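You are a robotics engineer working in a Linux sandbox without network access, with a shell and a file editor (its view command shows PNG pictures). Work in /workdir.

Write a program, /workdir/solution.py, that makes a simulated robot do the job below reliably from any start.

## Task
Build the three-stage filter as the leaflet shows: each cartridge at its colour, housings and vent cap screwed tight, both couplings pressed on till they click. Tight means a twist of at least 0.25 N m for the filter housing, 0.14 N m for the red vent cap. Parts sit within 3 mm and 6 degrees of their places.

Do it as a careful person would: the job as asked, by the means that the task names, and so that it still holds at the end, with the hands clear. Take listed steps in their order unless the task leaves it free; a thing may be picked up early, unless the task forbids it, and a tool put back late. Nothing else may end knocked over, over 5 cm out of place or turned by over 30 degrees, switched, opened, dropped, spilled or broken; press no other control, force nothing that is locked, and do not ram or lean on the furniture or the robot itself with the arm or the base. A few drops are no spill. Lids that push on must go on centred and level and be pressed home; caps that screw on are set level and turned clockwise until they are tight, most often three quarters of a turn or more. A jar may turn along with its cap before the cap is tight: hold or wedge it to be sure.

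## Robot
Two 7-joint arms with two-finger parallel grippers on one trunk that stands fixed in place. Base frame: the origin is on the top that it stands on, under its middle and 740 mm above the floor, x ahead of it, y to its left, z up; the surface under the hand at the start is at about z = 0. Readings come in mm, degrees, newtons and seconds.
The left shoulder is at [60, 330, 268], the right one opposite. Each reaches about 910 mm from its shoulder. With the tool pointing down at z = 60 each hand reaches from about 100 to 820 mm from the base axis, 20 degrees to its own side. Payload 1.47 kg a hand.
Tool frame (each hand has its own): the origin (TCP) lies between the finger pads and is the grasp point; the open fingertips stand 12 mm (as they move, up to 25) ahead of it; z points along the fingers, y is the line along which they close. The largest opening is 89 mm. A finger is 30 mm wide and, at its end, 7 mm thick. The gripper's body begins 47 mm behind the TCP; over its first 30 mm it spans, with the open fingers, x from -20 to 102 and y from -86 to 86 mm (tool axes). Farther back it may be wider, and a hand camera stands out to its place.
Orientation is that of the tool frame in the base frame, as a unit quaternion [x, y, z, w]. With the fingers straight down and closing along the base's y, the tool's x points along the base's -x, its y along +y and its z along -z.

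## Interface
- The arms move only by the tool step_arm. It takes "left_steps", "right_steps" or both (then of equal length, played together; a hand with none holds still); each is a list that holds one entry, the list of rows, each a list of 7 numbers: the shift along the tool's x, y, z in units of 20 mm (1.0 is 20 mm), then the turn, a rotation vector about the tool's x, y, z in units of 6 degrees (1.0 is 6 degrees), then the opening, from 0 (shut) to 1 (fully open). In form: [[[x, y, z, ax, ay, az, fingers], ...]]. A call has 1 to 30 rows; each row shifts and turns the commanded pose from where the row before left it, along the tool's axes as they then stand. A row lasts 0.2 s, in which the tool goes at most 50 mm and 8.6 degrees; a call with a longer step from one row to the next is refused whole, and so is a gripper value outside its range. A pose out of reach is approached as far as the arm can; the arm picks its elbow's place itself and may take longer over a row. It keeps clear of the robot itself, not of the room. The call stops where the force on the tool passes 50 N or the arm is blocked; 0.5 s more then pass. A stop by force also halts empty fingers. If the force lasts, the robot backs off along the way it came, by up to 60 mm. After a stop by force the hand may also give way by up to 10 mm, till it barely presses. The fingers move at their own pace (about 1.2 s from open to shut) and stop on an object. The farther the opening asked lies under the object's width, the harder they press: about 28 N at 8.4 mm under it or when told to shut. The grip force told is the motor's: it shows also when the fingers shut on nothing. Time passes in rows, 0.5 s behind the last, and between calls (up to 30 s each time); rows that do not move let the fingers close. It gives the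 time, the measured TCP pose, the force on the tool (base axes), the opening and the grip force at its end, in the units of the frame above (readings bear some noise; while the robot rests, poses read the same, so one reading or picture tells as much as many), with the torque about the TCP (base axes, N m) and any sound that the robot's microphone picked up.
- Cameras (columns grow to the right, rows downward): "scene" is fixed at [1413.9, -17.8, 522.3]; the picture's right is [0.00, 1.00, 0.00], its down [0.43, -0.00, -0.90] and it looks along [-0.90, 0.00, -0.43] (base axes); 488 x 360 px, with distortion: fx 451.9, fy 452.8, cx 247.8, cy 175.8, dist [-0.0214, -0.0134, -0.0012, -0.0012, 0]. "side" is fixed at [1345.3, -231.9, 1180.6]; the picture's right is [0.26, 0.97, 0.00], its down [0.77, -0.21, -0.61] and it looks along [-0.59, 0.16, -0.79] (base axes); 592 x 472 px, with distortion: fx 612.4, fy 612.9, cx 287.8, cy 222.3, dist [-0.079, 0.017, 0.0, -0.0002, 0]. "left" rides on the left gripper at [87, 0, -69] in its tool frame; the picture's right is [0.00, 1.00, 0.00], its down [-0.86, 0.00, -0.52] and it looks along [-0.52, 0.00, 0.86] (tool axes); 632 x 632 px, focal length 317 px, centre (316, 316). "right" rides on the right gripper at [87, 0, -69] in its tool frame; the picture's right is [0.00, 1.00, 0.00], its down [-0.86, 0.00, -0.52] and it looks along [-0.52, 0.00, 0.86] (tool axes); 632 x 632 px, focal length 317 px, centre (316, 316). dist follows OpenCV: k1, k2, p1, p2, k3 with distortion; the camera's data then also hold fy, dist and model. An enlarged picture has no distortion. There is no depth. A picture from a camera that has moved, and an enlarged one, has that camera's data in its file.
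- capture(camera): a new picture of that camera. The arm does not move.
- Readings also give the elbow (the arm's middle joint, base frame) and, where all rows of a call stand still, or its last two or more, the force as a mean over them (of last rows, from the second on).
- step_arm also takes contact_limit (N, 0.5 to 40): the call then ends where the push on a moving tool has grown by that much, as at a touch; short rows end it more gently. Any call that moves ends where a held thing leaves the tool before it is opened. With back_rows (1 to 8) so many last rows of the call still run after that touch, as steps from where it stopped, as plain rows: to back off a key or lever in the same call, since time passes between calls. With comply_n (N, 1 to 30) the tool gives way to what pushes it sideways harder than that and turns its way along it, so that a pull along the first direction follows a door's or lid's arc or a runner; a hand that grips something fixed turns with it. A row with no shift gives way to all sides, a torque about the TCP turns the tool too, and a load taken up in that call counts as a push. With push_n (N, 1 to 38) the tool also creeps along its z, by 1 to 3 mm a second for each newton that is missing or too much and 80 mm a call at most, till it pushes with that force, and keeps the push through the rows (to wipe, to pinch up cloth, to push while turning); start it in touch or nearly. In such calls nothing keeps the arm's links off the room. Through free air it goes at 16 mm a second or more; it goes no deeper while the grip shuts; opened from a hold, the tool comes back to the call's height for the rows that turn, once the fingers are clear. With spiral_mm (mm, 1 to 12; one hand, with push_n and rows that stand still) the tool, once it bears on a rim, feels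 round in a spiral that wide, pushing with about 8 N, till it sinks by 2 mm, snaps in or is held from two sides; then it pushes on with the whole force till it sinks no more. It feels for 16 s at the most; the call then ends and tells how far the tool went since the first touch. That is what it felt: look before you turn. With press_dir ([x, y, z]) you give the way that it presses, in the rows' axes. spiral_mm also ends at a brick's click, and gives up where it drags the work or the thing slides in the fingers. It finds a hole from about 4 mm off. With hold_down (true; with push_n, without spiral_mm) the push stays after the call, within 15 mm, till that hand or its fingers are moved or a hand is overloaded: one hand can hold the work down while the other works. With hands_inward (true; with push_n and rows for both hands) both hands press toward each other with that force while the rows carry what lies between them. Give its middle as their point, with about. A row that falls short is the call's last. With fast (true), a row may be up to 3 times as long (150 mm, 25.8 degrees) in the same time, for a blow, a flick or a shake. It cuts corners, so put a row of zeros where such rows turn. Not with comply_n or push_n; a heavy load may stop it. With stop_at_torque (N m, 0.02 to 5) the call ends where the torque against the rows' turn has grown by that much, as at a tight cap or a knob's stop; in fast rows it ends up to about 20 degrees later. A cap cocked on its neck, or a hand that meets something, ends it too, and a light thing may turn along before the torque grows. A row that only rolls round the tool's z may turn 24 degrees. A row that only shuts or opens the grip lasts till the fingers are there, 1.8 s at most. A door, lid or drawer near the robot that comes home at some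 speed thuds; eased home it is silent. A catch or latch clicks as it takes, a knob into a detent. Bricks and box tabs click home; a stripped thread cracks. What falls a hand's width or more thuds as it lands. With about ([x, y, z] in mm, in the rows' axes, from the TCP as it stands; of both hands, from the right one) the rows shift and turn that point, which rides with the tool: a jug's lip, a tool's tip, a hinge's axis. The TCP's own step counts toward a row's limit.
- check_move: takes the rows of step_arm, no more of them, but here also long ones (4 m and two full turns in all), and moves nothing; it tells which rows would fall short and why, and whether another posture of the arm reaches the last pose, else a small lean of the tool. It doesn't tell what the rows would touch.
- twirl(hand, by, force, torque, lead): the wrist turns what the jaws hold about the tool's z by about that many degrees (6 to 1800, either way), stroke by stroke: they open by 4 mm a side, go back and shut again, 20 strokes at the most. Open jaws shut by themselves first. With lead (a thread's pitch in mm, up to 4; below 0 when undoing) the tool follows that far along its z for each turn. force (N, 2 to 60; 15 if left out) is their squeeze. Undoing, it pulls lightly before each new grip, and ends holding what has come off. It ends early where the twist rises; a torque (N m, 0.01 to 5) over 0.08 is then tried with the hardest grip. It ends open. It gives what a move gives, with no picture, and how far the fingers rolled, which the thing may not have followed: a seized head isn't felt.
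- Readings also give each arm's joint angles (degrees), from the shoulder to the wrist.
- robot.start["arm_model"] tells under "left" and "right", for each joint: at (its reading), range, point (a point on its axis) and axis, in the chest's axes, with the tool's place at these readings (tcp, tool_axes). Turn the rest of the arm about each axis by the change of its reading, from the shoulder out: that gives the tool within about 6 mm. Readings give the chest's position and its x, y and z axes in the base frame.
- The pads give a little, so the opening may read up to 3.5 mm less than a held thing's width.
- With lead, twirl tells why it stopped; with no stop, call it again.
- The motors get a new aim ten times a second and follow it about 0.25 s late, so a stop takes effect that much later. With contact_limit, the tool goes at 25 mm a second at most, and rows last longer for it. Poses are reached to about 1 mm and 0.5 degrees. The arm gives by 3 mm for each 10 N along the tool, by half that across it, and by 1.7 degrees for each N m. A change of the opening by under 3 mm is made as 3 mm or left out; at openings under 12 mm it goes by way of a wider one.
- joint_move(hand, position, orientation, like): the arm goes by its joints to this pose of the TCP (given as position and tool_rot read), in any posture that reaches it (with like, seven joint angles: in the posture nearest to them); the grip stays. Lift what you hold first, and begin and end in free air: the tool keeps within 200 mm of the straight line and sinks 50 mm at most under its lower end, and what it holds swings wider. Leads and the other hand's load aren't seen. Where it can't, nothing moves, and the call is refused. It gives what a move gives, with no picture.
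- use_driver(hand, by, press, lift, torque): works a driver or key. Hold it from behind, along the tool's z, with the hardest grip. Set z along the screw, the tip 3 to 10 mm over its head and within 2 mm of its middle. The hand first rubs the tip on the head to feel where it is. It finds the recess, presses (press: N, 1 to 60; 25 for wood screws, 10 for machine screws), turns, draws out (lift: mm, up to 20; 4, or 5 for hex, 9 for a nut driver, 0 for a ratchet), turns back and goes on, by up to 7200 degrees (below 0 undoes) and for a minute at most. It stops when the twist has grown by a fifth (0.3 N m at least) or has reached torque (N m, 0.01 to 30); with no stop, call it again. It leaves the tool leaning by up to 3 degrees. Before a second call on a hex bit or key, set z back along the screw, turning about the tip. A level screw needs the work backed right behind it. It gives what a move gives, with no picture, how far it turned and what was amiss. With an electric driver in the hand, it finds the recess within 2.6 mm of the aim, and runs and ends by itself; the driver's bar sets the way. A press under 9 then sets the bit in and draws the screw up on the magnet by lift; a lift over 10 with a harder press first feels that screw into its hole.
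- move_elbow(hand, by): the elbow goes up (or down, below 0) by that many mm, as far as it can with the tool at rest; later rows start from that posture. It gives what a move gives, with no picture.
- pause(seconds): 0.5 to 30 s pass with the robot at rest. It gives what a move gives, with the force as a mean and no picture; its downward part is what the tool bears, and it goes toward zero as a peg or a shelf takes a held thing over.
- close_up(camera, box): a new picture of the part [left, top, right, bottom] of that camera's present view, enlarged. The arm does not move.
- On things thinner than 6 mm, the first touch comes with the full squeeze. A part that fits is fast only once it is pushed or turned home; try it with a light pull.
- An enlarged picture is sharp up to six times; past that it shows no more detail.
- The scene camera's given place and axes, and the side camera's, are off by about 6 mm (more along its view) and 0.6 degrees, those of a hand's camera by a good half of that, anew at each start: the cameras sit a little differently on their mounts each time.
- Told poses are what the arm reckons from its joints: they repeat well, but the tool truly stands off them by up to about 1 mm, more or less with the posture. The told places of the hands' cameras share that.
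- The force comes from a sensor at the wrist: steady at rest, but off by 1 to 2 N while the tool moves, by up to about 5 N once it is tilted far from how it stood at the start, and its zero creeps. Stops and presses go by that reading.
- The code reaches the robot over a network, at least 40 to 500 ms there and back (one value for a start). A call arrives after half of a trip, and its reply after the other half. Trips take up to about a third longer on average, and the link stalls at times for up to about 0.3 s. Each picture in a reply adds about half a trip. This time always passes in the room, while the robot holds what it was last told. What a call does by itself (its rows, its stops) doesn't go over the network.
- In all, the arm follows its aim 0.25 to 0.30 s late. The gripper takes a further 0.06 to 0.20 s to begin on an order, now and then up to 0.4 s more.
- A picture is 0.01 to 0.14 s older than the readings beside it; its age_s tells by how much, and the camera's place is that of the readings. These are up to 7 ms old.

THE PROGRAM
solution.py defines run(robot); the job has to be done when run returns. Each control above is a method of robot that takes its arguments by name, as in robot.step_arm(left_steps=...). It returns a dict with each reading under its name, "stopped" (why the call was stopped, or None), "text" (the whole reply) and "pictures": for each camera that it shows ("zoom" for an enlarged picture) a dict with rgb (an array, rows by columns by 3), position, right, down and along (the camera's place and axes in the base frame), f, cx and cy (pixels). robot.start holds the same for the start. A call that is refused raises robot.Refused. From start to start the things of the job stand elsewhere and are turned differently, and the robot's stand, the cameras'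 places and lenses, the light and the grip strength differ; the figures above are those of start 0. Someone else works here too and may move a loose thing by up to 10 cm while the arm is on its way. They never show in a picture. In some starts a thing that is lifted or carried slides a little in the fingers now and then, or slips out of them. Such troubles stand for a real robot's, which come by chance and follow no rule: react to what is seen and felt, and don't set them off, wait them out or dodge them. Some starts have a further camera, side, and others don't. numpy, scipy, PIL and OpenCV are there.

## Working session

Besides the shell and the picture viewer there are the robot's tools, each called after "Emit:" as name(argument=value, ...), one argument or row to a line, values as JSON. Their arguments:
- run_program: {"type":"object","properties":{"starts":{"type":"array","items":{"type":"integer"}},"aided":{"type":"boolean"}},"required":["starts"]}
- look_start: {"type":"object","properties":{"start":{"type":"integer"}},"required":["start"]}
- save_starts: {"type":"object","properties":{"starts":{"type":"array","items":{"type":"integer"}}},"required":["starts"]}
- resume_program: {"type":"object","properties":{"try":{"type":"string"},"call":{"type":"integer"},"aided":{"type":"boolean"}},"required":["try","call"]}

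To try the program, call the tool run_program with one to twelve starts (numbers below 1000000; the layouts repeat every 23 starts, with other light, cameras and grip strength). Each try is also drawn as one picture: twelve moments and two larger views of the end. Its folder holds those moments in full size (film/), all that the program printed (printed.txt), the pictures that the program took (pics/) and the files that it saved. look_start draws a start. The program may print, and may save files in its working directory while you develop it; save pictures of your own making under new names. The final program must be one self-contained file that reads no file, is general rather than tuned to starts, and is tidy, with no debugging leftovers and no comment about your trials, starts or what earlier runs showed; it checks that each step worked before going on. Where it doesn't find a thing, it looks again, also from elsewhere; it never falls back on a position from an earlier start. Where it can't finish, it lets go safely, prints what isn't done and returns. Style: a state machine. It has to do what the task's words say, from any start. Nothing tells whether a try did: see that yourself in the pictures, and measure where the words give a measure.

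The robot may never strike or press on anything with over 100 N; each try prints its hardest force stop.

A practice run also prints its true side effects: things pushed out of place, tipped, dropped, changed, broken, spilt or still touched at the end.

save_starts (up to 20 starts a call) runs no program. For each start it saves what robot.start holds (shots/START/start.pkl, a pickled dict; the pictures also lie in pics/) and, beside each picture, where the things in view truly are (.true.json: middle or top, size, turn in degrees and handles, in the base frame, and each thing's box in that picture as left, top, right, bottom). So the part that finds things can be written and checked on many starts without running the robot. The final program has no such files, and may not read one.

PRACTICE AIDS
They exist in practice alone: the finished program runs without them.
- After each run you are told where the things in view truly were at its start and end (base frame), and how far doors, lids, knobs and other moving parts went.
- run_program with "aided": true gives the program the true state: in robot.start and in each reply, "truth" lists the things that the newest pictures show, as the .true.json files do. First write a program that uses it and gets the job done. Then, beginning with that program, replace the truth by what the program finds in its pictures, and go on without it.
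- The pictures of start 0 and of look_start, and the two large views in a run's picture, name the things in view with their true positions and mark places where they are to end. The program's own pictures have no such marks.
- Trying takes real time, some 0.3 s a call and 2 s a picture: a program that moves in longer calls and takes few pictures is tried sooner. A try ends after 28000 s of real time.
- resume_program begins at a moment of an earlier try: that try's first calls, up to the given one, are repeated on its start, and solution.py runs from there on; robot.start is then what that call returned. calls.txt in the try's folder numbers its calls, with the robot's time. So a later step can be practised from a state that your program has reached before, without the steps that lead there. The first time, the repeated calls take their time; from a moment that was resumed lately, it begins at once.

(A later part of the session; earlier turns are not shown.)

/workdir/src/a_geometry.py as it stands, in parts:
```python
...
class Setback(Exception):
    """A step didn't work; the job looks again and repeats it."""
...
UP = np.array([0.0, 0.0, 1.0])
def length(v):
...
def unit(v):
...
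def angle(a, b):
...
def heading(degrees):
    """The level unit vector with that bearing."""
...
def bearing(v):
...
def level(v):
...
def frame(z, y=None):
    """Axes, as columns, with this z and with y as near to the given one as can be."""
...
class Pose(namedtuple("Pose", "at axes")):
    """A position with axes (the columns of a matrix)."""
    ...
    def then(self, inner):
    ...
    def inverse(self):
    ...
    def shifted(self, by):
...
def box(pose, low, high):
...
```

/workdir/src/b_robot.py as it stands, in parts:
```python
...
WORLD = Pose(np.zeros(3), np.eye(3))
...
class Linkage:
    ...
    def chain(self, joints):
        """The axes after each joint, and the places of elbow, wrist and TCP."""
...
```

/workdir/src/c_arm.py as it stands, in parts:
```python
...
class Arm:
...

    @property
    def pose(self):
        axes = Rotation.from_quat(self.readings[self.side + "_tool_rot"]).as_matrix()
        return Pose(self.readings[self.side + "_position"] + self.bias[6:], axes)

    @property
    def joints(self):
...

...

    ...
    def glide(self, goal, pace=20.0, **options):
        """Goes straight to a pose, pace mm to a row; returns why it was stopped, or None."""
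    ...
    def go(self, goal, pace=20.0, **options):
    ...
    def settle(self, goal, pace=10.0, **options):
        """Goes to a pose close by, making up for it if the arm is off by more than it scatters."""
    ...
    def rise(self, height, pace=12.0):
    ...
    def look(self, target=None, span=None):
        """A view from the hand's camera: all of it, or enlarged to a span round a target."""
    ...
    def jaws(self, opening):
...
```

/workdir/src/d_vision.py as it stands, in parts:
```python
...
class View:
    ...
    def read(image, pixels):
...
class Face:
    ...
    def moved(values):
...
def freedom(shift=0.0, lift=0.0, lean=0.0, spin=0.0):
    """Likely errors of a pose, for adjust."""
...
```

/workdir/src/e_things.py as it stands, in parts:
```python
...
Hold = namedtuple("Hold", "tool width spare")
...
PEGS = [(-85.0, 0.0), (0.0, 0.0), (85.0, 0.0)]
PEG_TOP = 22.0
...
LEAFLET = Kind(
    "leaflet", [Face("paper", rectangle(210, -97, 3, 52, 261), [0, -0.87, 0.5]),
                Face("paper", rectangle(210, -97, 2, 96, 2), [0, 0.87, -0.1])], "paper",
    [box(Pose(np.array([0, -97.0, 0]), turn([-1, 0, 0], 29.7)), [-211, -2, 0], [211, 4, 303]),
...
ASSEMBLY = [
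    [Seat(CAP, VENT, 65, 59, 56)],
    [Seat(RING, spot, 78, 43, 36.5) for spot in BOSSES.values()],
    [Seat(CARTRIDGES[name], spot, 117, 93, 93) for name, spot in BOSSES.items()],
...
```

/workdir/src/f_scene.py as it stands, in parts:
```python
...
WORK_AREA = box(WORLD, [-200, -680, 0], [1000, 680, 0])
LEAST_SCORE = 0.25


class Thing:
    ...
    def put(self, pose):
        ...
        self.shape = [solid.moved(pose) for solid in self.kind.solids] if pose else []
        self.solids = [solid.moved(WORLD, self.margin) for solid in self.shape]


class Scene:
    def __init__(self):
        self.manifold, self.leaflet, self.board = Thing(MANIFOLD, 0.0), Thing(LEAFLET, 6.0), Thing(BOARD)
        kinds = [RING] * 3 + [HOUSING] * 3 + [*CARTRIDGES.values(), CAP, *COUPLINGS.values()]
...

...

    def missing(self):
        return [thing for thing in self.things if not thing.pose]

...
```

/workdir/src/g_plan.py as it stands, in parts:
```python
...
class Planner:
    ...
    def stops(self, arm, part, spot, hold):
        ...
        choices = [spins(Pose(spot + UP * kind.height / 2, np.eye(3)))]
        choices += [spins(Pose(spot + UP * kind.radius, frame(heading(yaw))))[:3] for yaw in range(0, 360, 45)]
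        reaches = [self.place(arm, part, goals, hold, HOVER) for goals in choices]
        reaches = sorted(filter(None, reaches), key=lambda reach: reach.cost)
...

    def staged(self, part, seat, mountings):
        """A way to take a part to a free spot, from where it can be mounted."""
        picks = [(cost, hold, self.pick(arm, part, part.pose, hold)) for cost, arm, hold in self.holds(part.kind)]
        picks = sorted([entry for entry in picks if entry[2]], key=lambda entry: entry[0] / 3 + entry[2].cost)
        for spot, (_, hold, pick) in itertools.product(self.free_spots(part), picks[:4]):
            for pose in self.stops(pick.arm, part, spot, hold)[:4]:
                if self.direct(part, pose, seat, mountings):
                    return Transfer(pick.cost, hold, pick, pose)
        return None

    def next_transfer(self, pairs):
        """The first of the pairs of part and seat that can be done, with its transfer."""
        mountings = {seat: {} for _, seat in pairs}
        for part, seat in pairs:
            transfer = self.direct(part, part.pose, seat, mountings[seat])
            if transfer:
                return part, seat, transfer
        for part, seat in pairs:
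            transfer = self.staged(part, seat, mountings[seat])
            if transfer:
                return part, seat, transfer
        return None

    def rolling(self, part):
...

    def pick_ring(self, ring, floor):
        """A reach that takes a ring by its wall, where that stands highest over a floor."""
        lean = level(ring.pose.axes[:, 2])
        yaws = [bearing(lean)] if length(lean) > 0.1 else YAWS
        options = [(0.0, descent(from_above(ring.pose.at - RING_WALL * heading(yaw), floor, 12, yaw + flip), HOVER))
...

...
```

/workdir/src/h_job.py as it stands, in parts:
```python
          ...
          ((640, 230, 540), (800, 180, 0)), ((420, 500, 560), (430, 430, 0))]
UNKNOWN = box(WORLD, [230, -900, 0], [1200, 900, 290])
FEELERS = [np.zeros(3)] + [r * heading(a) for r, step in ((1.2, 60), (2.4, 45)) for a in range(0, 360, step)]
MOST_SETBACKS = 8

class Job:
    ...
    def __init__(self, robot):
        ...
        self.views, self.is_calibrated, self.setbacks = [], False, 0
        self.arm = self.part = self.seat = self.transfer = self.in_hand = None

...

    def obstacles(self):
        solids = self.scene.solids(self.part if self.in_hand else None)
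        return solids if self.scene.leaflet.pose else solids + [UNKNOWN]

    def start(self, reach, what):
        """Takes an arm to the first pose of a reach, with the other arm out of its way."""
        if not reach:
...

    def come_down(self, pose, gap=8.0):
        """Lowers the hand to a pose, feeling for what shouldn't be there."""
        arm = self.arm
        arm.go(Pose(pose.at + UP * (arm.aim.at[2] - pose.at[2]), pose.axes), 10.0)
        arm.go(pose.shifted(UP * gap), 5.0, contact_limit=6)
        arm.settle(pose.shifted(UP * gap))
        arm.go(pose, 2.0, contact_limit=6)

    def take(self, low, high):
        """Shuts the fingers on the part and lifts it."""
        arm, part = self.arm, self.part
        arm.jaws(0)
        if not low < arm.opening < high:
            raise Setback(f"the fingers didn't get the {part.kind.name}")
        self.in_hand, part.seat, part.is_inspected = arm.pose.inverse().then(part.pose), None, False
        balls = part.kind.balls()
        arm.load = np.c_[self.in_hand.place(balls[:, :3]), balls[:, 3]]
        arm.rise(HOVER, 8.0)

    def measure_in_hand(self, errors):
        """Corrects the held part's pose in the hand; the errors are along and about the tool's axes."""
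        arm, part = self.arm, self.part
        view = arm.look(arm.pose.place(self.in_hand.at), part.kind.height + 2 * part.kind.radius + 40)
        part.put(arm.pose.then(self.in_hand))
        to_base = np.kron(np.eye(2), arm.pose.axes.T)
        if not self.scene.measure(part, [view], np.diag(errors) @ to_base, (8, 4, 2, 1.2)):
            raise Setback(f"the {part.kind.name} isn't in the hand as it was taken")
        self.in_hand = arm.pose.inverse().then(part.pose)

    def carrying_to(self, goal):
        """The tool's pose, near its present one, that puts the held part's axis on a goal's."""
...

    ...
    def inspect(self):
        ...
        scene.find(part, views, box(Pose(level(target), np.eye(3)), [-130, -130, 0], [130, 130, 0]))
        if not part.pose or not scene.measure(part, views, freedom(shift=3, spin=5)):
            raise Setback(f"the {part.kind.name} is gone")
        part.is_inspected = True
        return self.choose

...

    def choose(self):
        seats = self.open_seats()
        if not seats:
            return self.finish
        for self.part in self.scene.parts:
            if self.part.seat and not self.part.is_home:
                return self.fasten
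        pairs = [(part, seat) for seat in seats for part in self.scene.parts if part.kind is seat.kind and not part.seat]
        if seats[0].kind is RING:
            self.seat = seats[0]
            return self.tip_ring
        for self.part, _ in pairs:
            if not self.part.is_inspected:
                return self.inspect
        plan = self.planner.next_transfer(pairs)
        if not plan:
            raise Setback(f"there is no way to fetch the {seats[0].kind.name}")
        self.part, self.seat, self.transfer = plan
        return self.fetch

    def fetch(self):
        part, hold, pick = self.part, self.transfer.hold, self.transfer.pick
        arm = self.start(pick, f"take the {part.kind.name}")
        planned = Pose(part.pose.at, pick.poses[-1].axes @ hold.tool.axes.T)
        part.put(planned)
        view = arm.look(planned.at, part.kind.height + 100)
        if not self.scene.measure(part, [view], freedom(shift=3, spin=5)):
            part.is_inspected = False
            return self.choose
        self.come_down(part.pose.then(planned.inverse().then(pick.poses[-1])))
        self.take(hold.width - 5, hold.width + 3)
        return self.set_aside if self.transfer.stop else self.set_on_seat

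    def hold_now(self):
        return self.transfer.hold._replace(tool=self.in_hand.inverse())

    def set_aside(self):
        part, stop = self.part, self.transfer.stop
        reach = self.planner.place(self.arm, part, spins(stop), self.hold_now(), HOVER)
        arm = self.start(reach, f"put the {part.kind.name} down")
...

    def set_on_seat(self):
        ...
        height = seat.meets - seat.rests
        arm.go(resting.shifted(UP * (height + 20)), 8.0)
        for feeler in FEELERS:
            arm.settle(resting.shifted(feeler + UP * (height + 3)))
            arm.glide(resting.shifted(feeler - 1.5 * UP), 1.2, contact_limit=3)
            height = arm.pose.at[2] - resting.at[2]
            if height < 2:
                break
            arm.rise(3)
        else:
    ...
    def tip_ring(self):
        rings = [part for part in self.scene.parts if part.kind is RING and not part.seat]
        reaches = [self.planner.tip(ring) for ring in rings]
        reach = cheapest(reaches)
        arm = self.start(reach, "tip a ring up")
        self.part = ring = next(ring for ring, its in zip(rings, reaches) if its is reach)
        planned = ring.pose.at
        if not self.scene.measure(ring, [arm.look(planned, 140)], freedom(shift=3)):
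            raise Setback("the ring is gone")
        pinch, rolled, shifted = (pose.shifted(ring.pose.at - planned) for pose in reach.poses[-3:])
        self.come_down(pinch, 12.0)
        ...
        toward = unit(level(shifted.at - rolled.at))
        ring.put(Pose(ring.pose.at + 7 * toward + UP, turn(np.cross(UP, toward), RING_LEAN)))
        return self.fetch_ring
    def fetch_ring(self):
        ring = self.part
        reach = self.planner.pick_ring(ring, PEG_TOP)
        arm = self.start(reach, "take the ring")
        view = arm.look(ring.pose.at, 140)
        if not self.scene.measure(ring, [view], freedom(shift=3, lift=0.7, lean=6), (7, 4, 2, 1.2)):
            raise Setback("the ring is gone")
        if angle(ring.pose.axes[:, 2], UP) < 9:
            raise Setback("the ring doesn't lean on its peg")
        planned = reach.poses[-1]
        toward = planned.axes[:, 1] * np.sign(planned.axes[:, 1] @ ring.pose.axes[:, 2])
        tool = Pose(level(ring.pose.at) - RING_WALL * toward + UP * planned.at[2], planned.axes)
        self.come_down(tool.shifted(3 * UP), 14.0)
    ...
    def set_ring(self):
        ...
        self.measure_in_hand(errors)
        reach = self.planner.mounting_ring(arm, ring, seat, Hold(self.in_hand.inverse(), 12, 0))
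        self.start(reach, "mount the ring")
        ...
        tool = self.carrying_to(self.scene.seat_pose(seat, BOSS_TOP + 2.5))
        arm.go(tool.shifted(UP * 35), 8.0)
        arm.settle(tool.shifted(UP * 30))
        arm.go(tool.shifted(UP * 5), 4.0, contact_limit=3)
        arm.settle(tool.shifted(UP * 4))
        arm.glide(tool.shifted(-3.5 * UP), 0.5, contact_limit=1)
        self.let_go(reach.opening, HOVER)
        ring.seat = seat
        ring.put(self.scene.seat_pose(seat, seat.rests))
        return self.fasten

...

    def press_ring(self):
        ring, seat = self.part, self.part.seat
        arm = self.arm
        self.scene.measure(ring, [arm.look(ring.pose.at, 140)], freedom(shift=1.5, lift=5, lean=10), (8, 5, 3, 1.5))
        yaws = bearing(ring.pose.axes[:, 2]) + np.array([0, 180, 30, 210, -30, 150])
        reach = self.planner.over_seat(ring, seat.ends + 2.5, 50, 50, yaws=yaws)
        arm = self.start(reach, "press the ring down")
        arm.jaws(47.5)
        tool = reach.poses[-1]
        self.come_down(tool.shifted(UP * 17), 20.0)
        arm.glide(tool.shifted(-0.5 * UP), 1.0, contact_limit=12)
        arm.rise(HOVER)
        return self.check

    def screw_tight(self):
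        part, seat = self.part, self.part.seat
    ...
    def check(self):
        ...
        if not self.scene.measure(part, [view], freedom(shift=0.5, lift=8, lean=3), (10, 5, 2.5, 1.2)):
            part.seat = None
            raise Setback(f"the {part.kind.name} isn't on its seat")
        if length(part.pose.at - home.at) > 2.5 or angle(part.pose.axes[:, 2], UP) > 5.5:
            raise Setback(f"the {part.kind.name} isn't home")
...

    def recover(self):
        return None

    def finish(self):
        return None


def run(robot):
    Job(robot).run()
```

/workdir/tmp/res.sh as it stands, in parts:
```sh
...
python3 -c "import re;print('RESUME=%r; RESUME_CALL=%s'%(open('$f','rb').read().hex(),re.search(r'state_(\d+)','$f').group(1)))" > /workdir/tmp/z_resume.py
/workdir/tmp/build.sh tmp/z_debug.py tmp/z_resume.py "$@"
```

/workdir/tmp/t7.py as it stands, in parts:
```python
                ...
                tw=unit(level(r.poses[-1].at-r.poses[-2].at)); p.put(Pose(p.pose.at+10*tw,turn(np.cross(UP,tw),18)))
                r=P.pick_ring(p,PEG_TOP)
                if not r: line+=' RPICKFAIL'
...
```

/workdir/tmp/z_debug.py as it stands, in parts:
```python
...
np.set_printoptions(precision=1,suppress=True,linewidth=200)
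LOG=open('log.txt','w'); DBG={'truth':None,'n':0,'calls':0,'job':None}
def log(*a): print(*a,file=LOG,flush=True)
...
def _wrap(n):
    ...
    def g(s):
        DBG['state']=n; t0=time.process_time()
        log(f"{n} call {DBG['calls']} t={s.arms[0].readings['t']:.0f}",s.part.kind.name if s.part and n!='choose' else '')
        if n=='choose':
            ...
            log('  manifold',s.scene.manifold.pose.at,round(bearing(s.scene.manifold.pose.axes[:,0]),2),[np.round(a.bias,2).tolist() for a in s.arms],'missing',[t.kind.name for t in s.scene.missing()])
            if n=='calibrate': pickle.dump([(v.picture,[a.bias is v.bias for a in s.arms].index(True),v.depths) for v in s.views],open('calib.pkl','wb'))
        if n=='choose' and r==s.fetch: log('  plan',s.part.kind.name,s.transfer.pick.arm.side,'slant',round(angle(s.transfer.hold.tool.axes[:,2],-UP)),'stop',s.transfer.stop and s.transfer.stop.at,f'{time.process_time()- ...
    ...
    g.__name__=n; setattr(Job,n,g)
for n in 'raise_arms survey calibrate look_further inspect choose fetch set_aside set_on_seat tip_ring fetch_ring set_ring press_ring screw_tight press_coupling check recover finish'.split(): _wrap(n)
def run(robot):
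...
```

```bash
cd /workdir && python3 - <<'E'
import sys; sys.path.insert(0,'tmp')
from ed import sub
# planner: second pass closer to the leaflet
sub('g_plan.py','''        mountings = {seat: {} for _, seat in pairs}
        for part, seat in pairs:
            transfer = self.direct(part, part.pose, seat, mountings[seat])
            if transfer:
                return part, seat, transfer
        for part, seat in pairs:
            transfer = self.staged(part, seat, mountings[seat])
            if transfer:
                return part, seat, transfer
        return None
''','''        for margin in (LEAFLET_MARGIN, -1.0):
            self.scene.leaflet.keep_off(margin)
            mountings = {seat: {} for _, seat in pairs}
            for is_staged, (part, seat) in itertools.product((False, True), pairs):
                plan = self.staged if is_staged else self.direct
                transfer = plan(part, part.pose, seat, mountings[seat])
                if transfer:
                    return part, seat, transfer
        return None
''')
sub('g_plan.py','''    def staged(self, part, seat, mountings):
        """A way to take a part to a free spot, from where it can be mounted."""
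        picks = [(cost, hold, self.pick(arm, part, part.pose, hold))''','''    def staged(self, part, pose, seat, mountings):
        """A way to take a part at a pose to a free spot, from where it can be mounted."""
        picks = [(cost, hold, self.pick(arm, part, pose, hold))''')
sub('g_plan.py','''            for pose in self.stops(pick.arm, part, spot, hold)[:4]:
                if self.direct(part, pose, seat, mountings):
                    return Transfer(pick.cost, hold, pick, pose)''','''            for stop in self.stops(pick.arm, part, spot, hold)[:4]:
                if self.direct(part, stop, seat, mountings):
                    return Transfer(pick.cost, hold, pick, stop)''')
sub('g_plan.py','''        choices += [spins(Pose(spot + UP * kind.radius, frame(heading(yaw))))[:3] for yaw in range(0, 360, 45)]
''','''        if kind is not RING:
            choices += [spins(Pose(spot + UP * kind.radius, frame(heading(yaw))))[:3] for yaw in range(0, 360, 45)]
''')
sub('f_scene.py','''        self.solids = [solid.moved(WORLD, self.margin) for solid in self.shape]
''','''        self.keep_off(self.margin)

    def keep_off(self, margin):
        self.margin, self.solids = margin, [solid.moved(WORLD, margin) for solid in self.shape]
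''')
sub('f_scene.py','Thing(LEAFLET, 6.0)','Thing(LEAFLET, LEAFLET_MARGIN)')
sub('f_scene.py','LEAST_SCORE = 0.25\n','LEAST_SCORE = 0.25\nLEAFLET_MARGIN = 6.0\n')
sub('e_things.py','Seat(RING, spot, 78, 43, 36.5)','Seat(RING, spot, 78, 43, 37.2)')

s=open('src/h_job.py').read()
a=s.index('    def obstacles(self):'); b=s.index('    def start(self')
s=s[:a]+'''    def obstacles(self):
        """What a travelling arm keeps away from: also the layer in which loose things may have been moved."""
        solids = self.scene.solids(self.part if self.in_hand else None)
        return solids + [CLUTTER if self.scene.leaflet.pose else UNKNOWN]

'''+s[b:]
s=s.replace('UNKNOWN = box(WORLD, [230, -900, 0], [1200, 900, 290])\n','UNKNOWN = box(WORLD, [230, -900, 0], [1200, 900, 290])\nCLUTTER = box(WORLD, [-300, -900, 0], [1200, 900, 62])\n')
a=s.index('    def come_down('); b=s.index('    def carrying_to')
s=s[:a]+'''    def come_down(self, pose, gap=8.0):
        """Lowers the hand to a pose, feeling for what shouldn't be there."""
        arm = self.arm
        arm.go(Pose(pose.at + UP * (arm.aim.at[2] - pose.at[2]), pose.axes), 10.0)
        arm.settle(pose.shifted(UP * gap), 5.0, contact_limit=6)
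        arm.go(pose, 2.0, contact_limit=6)

    def take(self, low, high):
        """Shuts the fingers on the part and lifts it."""
        arm, part = self.arm, self.part
        arm.jaws(0)
        if not low < arm.opening < high:
            raise Setback(f"the fingers didn't get the {part.kind.name}")
        self.in_hand, part.seat, part.is_inspected = arm.pose.inverse().then(part.pose), None, False
        balls = part.kind.balls()
        arm.load = np.c_[self.in_hand.place(balls[:, :3]), balls[:, 3]]
        arm.rise(HOVER, 8.0)

    def measure_in_hand(self, errors):
        """Corrects the held part's pose in the hand; the errors are along and about the tool's axes."""
        arm, part = self.arm, self.part
        view = arm.look(arm.pose.place(self.in_hand.at), part.kind.height + 2 * part.kind.radius + 40)
        part.put(arm.pose.then(self.in_hand))
        if arm.is_empty:
            raise Setback(f"the {part.kind.name} has slipped out")
        to_base = np.kron(np.eye(2), arm.pose.axes.T)
        self.scene.measure(part, [view], np.diag(errors) @ to_base, (8, 4, 2, 1.2))
        self.in_hand = arm.pose.inverse().then(part.pose)

'''+s[b:]
a=s.index('    def choose(self):'); b=s.index('    def fetch(self):')
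s=s[:a]+'''    def choose(self):
        seats, scene = self.open_seats(), self.scene
        if not seats or self.setbacks > MOST_SETBACKS:
            return self.finish
        if scene.missing() or not self.is_calibrated:
            return self.survey
        for self.part in scene.parts:
            if self.part.seat and not self.part.is_home:
                return self.fasten
        pairs = [(part, seat) for seat in seats for part in scene.parts if part.kind is seat.kind and not part.seat]
        if seats[0].kind is RING:
            self.part, self.seat = min(pairs, key=lambda pair: scene.is_flat_on_peg(pair[0]))
            return self.tip_ring if scene.is_flat_on_peg(self.part) else self.fetch_ring
        for self.part, _ in pairs:
            if not self.part.is_inspected:
                return self.inspect
        plan = self.planner.next_transfer(pairs)
        if not plan:
            return self.roll_closer
        self.part, self.seat, self.transfer = plan
        return self.fetch

    def roll_closer(self):
        part = self.part
        part.is_inspected = False
        reach = is_lying(part.pose) and self.planner.rolling(part)
        arm = self.start(reach, f"reach the {part.kind.name}")
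        touch, end = reach.poses[-2:]
        self.come_down(touch.shifted(6 * UP))
        if arm.glide(touch.shifted(-5 * UP), 0.7, contact_limit=1.5):
            arm.glide(arm.aim.shifted(end.at - touch.at), 2.0, push_n=4, press_dir=(-UP @ touch.axes).tolist())
            part.put(part.pose.shifted((end.at - touch.at) / 2))
        arm.aim = arm.pose
        arm.rise(50, 4.0)
        self.setbacks += 1
        return self.choose

'''+s[b:]
s=s.replace('''        arm.go(resting.shifted(UP * (height + 20)), 8.0)
        for feeler in FEELERS:
            arm.settle(resting.shifted(feeler + UP * (height + 3)))
            arm.glide(resting.shifted(feeler - 1.5 * UP), 1.2, contact_limit=3)
            height = arm.pose.at[2] - resting.at[2]
            if height < 2:
                break
''','''        enough = min(height / 2, 4)
        arm.go(resting.shifted(UP * (height + 30)), 8.0)
        for feeler in FEELERS:
            arm.settle(resting.shifted(feeler + UP * (height + 4)), 4.0, contact_limit=4)
            arm.glide(resting.shifted(feeler - 3 * UP), 1.2, contact_limit=3)
            height = arm.pose.at[2] - resting.at[2]
            if height < enough:
                break
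''')
s=s.replace('''        rings = [part for part in self.scene.parts if part.kind is RING and not part.seat]
        reaches = [self.planner.tip(ring) for ring in rings]
        reach = cheapest(reaches)
        arm = self.start(reach, "tip a ring up")
        self.part = ring = next(ring for ring, its in zip(rings, reaches) if its is reach)
        planned = ring.pose.at
        if not self.scene.measure(ring, [arm.look(planned, 140)], freedom(shift=3)):
            raise Setback("the ring is gone")
''','''        ring = self.part
        reach = self.planner.tip(ring)
        arm = self.start(reach, "tip a ring up")
        planned = ring.pose.at
        self.find_again([arm.look(planned, 140)], freedom(shift=4))
''')
s=s.replace('''        ring.put(Pose(ring.pose.at + 7 * toward + UP, turn''','''        ring.put(Pose(ring.pose.at + 11 * toward, turn''')
s=s.replace('''        reach = self.planner.pick_ring(ring, PEG_TOP)
        arm = self.start(reach, "take the ring")
        view = arm.look(ring.pose.at, 140)
        if not self.scene.measure(ring, [view], freedom(shift=3, lift=0.7, lean=6), (7, 4, 2, 1.2)):
            raise Setback("the ring is gone")
        if angle(ring.pose.axes[:, 2], UP) < 9:
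            raise Setback("the ring doesn't lean on its peg")
        planned = reach.poses[-1]
        toward = planned.axes[:, 1] * np.sign(planned.axes[:, 1] @ ring.pose.axes[:, 2])
''','''        reach = self.planner.pick_ring(ring)
        arm = self.start(reach, "take the ring")
        planned = reach.poses[-1]
        toward = unit(level(ring.pose.at - planned.at))
        self.find_again([arm.look(ring.pose.at, 140)], freedom(shift=4, lift=0.7, lean=6))
        if self.scene.is_flat_on_peg(ring):
            raise Setback("the ring doesn't lean on its peg")
''')
s=s.replace('''    def come_down(''','''    def find_again(self, views, errors):
        """Corrects the part's pose; if it isn't there any more, it counts as missing."""
        if not self.scene.measure(self.part, views, errors, (8, 4, 2, 1.2)):
            self.part.put(None)
            raise Setback(f"the {self.part.kind.name} is gone")

    def come_down(''')
s=s.replace('''        if not part.pose or not scene.measure(part, views, freedom(shift=3, spin=5)):
            raise Setback(f"the {part.kind.name} is gone")
''','''        if not part.pose:
            raise Setback(f"the {part.kind.name} is gone")
        self.find_again(views, freedom(shift=3, spin=5))
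''')
s=s.replace('''        arm.go(tool.shifted(UP * 35), 8.0)
        arm.settle(tool.shifted(UP * 30))
        arm.go(tool.shifted(UP * 5), 4.0, contact_limit=3)
        arm.settle(tool.shifted(UP * 4))
        arm.glide(tool.shifted(-3.5 * UP), 0.5, contact_limit=1)
        self.let_go(reach.opening, HOVER)
''','''        arm.go(tool.shifted(UP * 35), 8.0)
        arm.settle(tool.shifted(UP * 7), 4.0, contact_limit=3)
        arm.glide(tool.shifted(-4 * UP), 0.5, contact_limit=1.5)
        self.let_go(reach.opening, HOVER)
''')
a=s.index('    def press_ring(self):'); b=s.index('    def screw_tight')
s=s[:a]+'''    def press_ring(self):
        ring, seat = self.part, self.part.seat
        yaws = bearing(ring.pose.axes[:, 2]) + np.array([0, 180, 30, 210, -30, 150])
        reach = self.planner.over_seat(ring, seat.ends + 2, 50, 50, yaws=yaws)
        arm = self.start(reach, "press the ring down")
        tool = reach.poses[-1]
        self.come_down(tool.shifted(UP * 18))
        arm.glide(tool.shifted(-0.5 * UP), 1.0, contact_limit=12)
        arm.rise(HOVER)
        return self.check

'''+s[b:]
s=s.replace('''        ring.put(self.scene.seat_pose(seat, seat.rests))
        return self.fasten''','''        return self.check''')
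s=s.replace('''            part.seat = None
            raise Setback(f"the {part.kind.name} isn't on its seat")''','''            part.seat = None
            part.put(None)
            raise Setback(f"the {part.kind.name} isn't on its seat")''')
a=s.index('    def recover(self):'); b=s.index('def run(robot)')
s=s[:a]+'''    def recover(self):
        """Gets the hand off whatever it met, and empty."""
        arm, part = self.arm, self.part
        if self.setbacks > MOST_SETBACKS + 2:
            return self.give_up
        arm.aim = arm.pose
        if self.in_hand:
            part.put(arm.pose.then(self.in_hand))
        if part and not part.seat:
            part.is_inspected = False
        if arm.is_empty or not self.in_hand:
            self.in_hand, arm.load = None, np.zeros((0, 4))
            if arm.asked < arm.opening + 2:
                arm.jaws(arm.opening + 10)
        arm.glide(arm.aim.shifted(UP * np.clip(200 - arm.pose.at[2], 20, HOVER)), 5.0, contact_limit=15)
        return self.put_back if self.in_hand else self.choose

    def put_back(self):
        for spot in self.planner.free_spots(self.part):
            for stop in self.planner.stops(self.arm, self.part, spot, self.hold_now()):
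                self.stop = stop
                return self.set_aside
        return self.give_up

    def give_up(self):
        """Sets down what the hand holds on whatever lies under it."""
        arm = self.arm
        if self.in_hand:
            arm.glide(arm.pose.shifted(-arm.pose.at[2] * UP), 2.0, contact_limit=3)
            self.let_go(arm.opening + 12, HOVER)
        return self.finish

    def finish(self):
        """Takes the hands clear, and tells what isn't done."""
        done = [part.seat for part in self.scene.parts if part.is_home]
        for seat in itertools.chain(*ASSEMBLY):
            if seat not in done:
                print(f"not done: the {seat.kind.name} at {seat.spot}")
        return None


'''+s[b:]
s=s.replace('''        return self.transfer.hold._replace(tool=self.in_hand.inverse())''','''        return Hold(self.in_hand.inverse(), self.arm.opening, 0)''')
s=s.replace('''        part, stop = self.part, self.transfer.stop
''','''        part, stop = self.part, self.stop
''')
s=s.replace('''        return self.set_aside if self.transfer.stop else self.set_on_seat''','''        self.stop = self.transfer.stop
        return self.set_aside if self.stop else self.set_on_seat''')
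s=s.replace('''self.planner.mounting_ring(arm, ring, seat, Hold(self.in_hand.inverse(), 12, 0))''','''self.planner.mounting_ring(arm, ring, seat, self.hold_now())''')
s=s.replace('''        self.arm = self.part = self.seat = self.transfer = self.in_hand = None''','''        self.arm = self.arms[0]
        self.part = self.seat = self.transfer = self.stop = self.in_hand = None''')
open('src/h_job.py','w').write(s)
sub('c_arm.py','''    @property
    def force(self):''','''    @property
    def is_empty(self):
        return self.opening < 3

    @property
    def force(self):''')
sub('f_scene.py','''    def missing(self):''','''    def is_on_peg(self, ring):
        return min(length(level(ring.pose.at - self.board.pose.place([*peg, 0]))) for peg in PEGS) < 25

    def is_flat_on_peg(self, ring):
        return self.is_on_peg(ring) and angle(ring.pose.axes[:, 2], UP) < 9

    def missing(self):''')
sub('g_plan.py','''    def pick_ring(self, ring, floor):
        """A reach that takes a ring by its wall, where that stands highest over a floor."""
        lean = level(ring.pose.axes[:, 2])
''','''    def pick_ring(self, ring):
        """A reach that takes a ring by its wall, where that stands highest."""
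        lean = level(ring.pose.axes[:, 2])
        floor = PEG_TOP if self.scene.is_on_peg(ring) else max(ring.pose.at[2] - 2.5, 2)
''')
sub('tmp/z_debug.py','press_coupling check recover finish','press_coupling check recover finish roll_closer put_back give_up')
sub('tmp/z_debug.py','''t={s.arms[0].readings['t']:.0f}",''','''t={s.arms[0].readings['t']:.0f} cpu={t0:.0f} wall={time.time()-T0:.0f}",''')
sub('tmp/z_debug.py','''LOG=open(''','''T0=time.time()
LOG=open(''')
sub('tmp/z_debug.py','''            if n=='calibrate': pickle''','''            if n=='calibrate': log('  ',[(t.kind.name[:5],true_of(t,t.pose)[4:-8]) for t in s.scene.things[1:] if t.pose])
            if n=='calibrate': pickle''')
sub('tmp/t7.py','P.pick_ring(p,PEG_TOP)','P.pick_ring(p)')
E
sed -n '/def check/,/return self.choose/p' src/h_job.py; grep -n "left the tool" -r runs/*/printed.txt runs/*/log.txt | head -3 | cut -c1-400
```

```text
    def check(self):
        part, seat = self.part, self.part.seat
        home = self.scene.seat_pose(seat, seat.ends)
        part.put(home)
        reach = self.planner.viewpoint(home.at, 200, part)
        view = self.start(reach, f"look at the {part.kind.name}").look(home.at, part.kind.height + 100)
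        if not self.scene.measure(part, [view], freedom(shift=0.5, lift=8, lean=3), (10, 5, 2.5, 1.2)):
            part.seat = None
            part.put(None)
            raise Setback(f"the {part.kind.name} isn't on its seat")
        if length(part.pose.at - home.at) > 2.5 or angle(part.pose.axes[:, 2], UP) > 5.5:
            raise Setback(f"the {part.kind.name} isn't home")
        part.is_home, self.setbacks = True, 0
        return self.choose
runs/008_start0/printed.txt:28:step_arm {} -> stopped in row 3 (right hand): the held thing left the tool; the commanded pose is now the measured one 46.8 [599.5, -74.9, 108.2] F [0.1, -0.2, 0.2] T [0.02, 0.02, 0.0] op 54.8 0.0 J7 25.1 | ['stopped in row 3 (right hand): the held thing left the tool; the commanded pose is now the measured one']
runs/009_start0/printed.txt:32:step_arm {} -> stopped in row 6 (right hand): the held thing left the tool; the commanded pose is now the measured one 141.2 [599.9, -74.9, 57.7] F [0.3, 0.0, 0.6] T [0.0, 0.04, 0.0] op 54.4 0.1 J7 24.5 | ['stopped in row 6 (right hand): the held thing left the tool; the commanded pose is now the measured one']
runs/009_start0/printed.txt:53:step_arm {} -> stopped in row 5 (right hand): the held thing left the tool; the commanded pose is now the measured one 164.4 [514.3, -65.8, 51.2] F [0.2, -0.1, 0.2] T [0.01, 0.04, 0.01] op 49.2 0.1 J7 30.2 | ['stopped in row 5 (right hand): the held thing left the tool; the commanded pose is now the measured one']
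```

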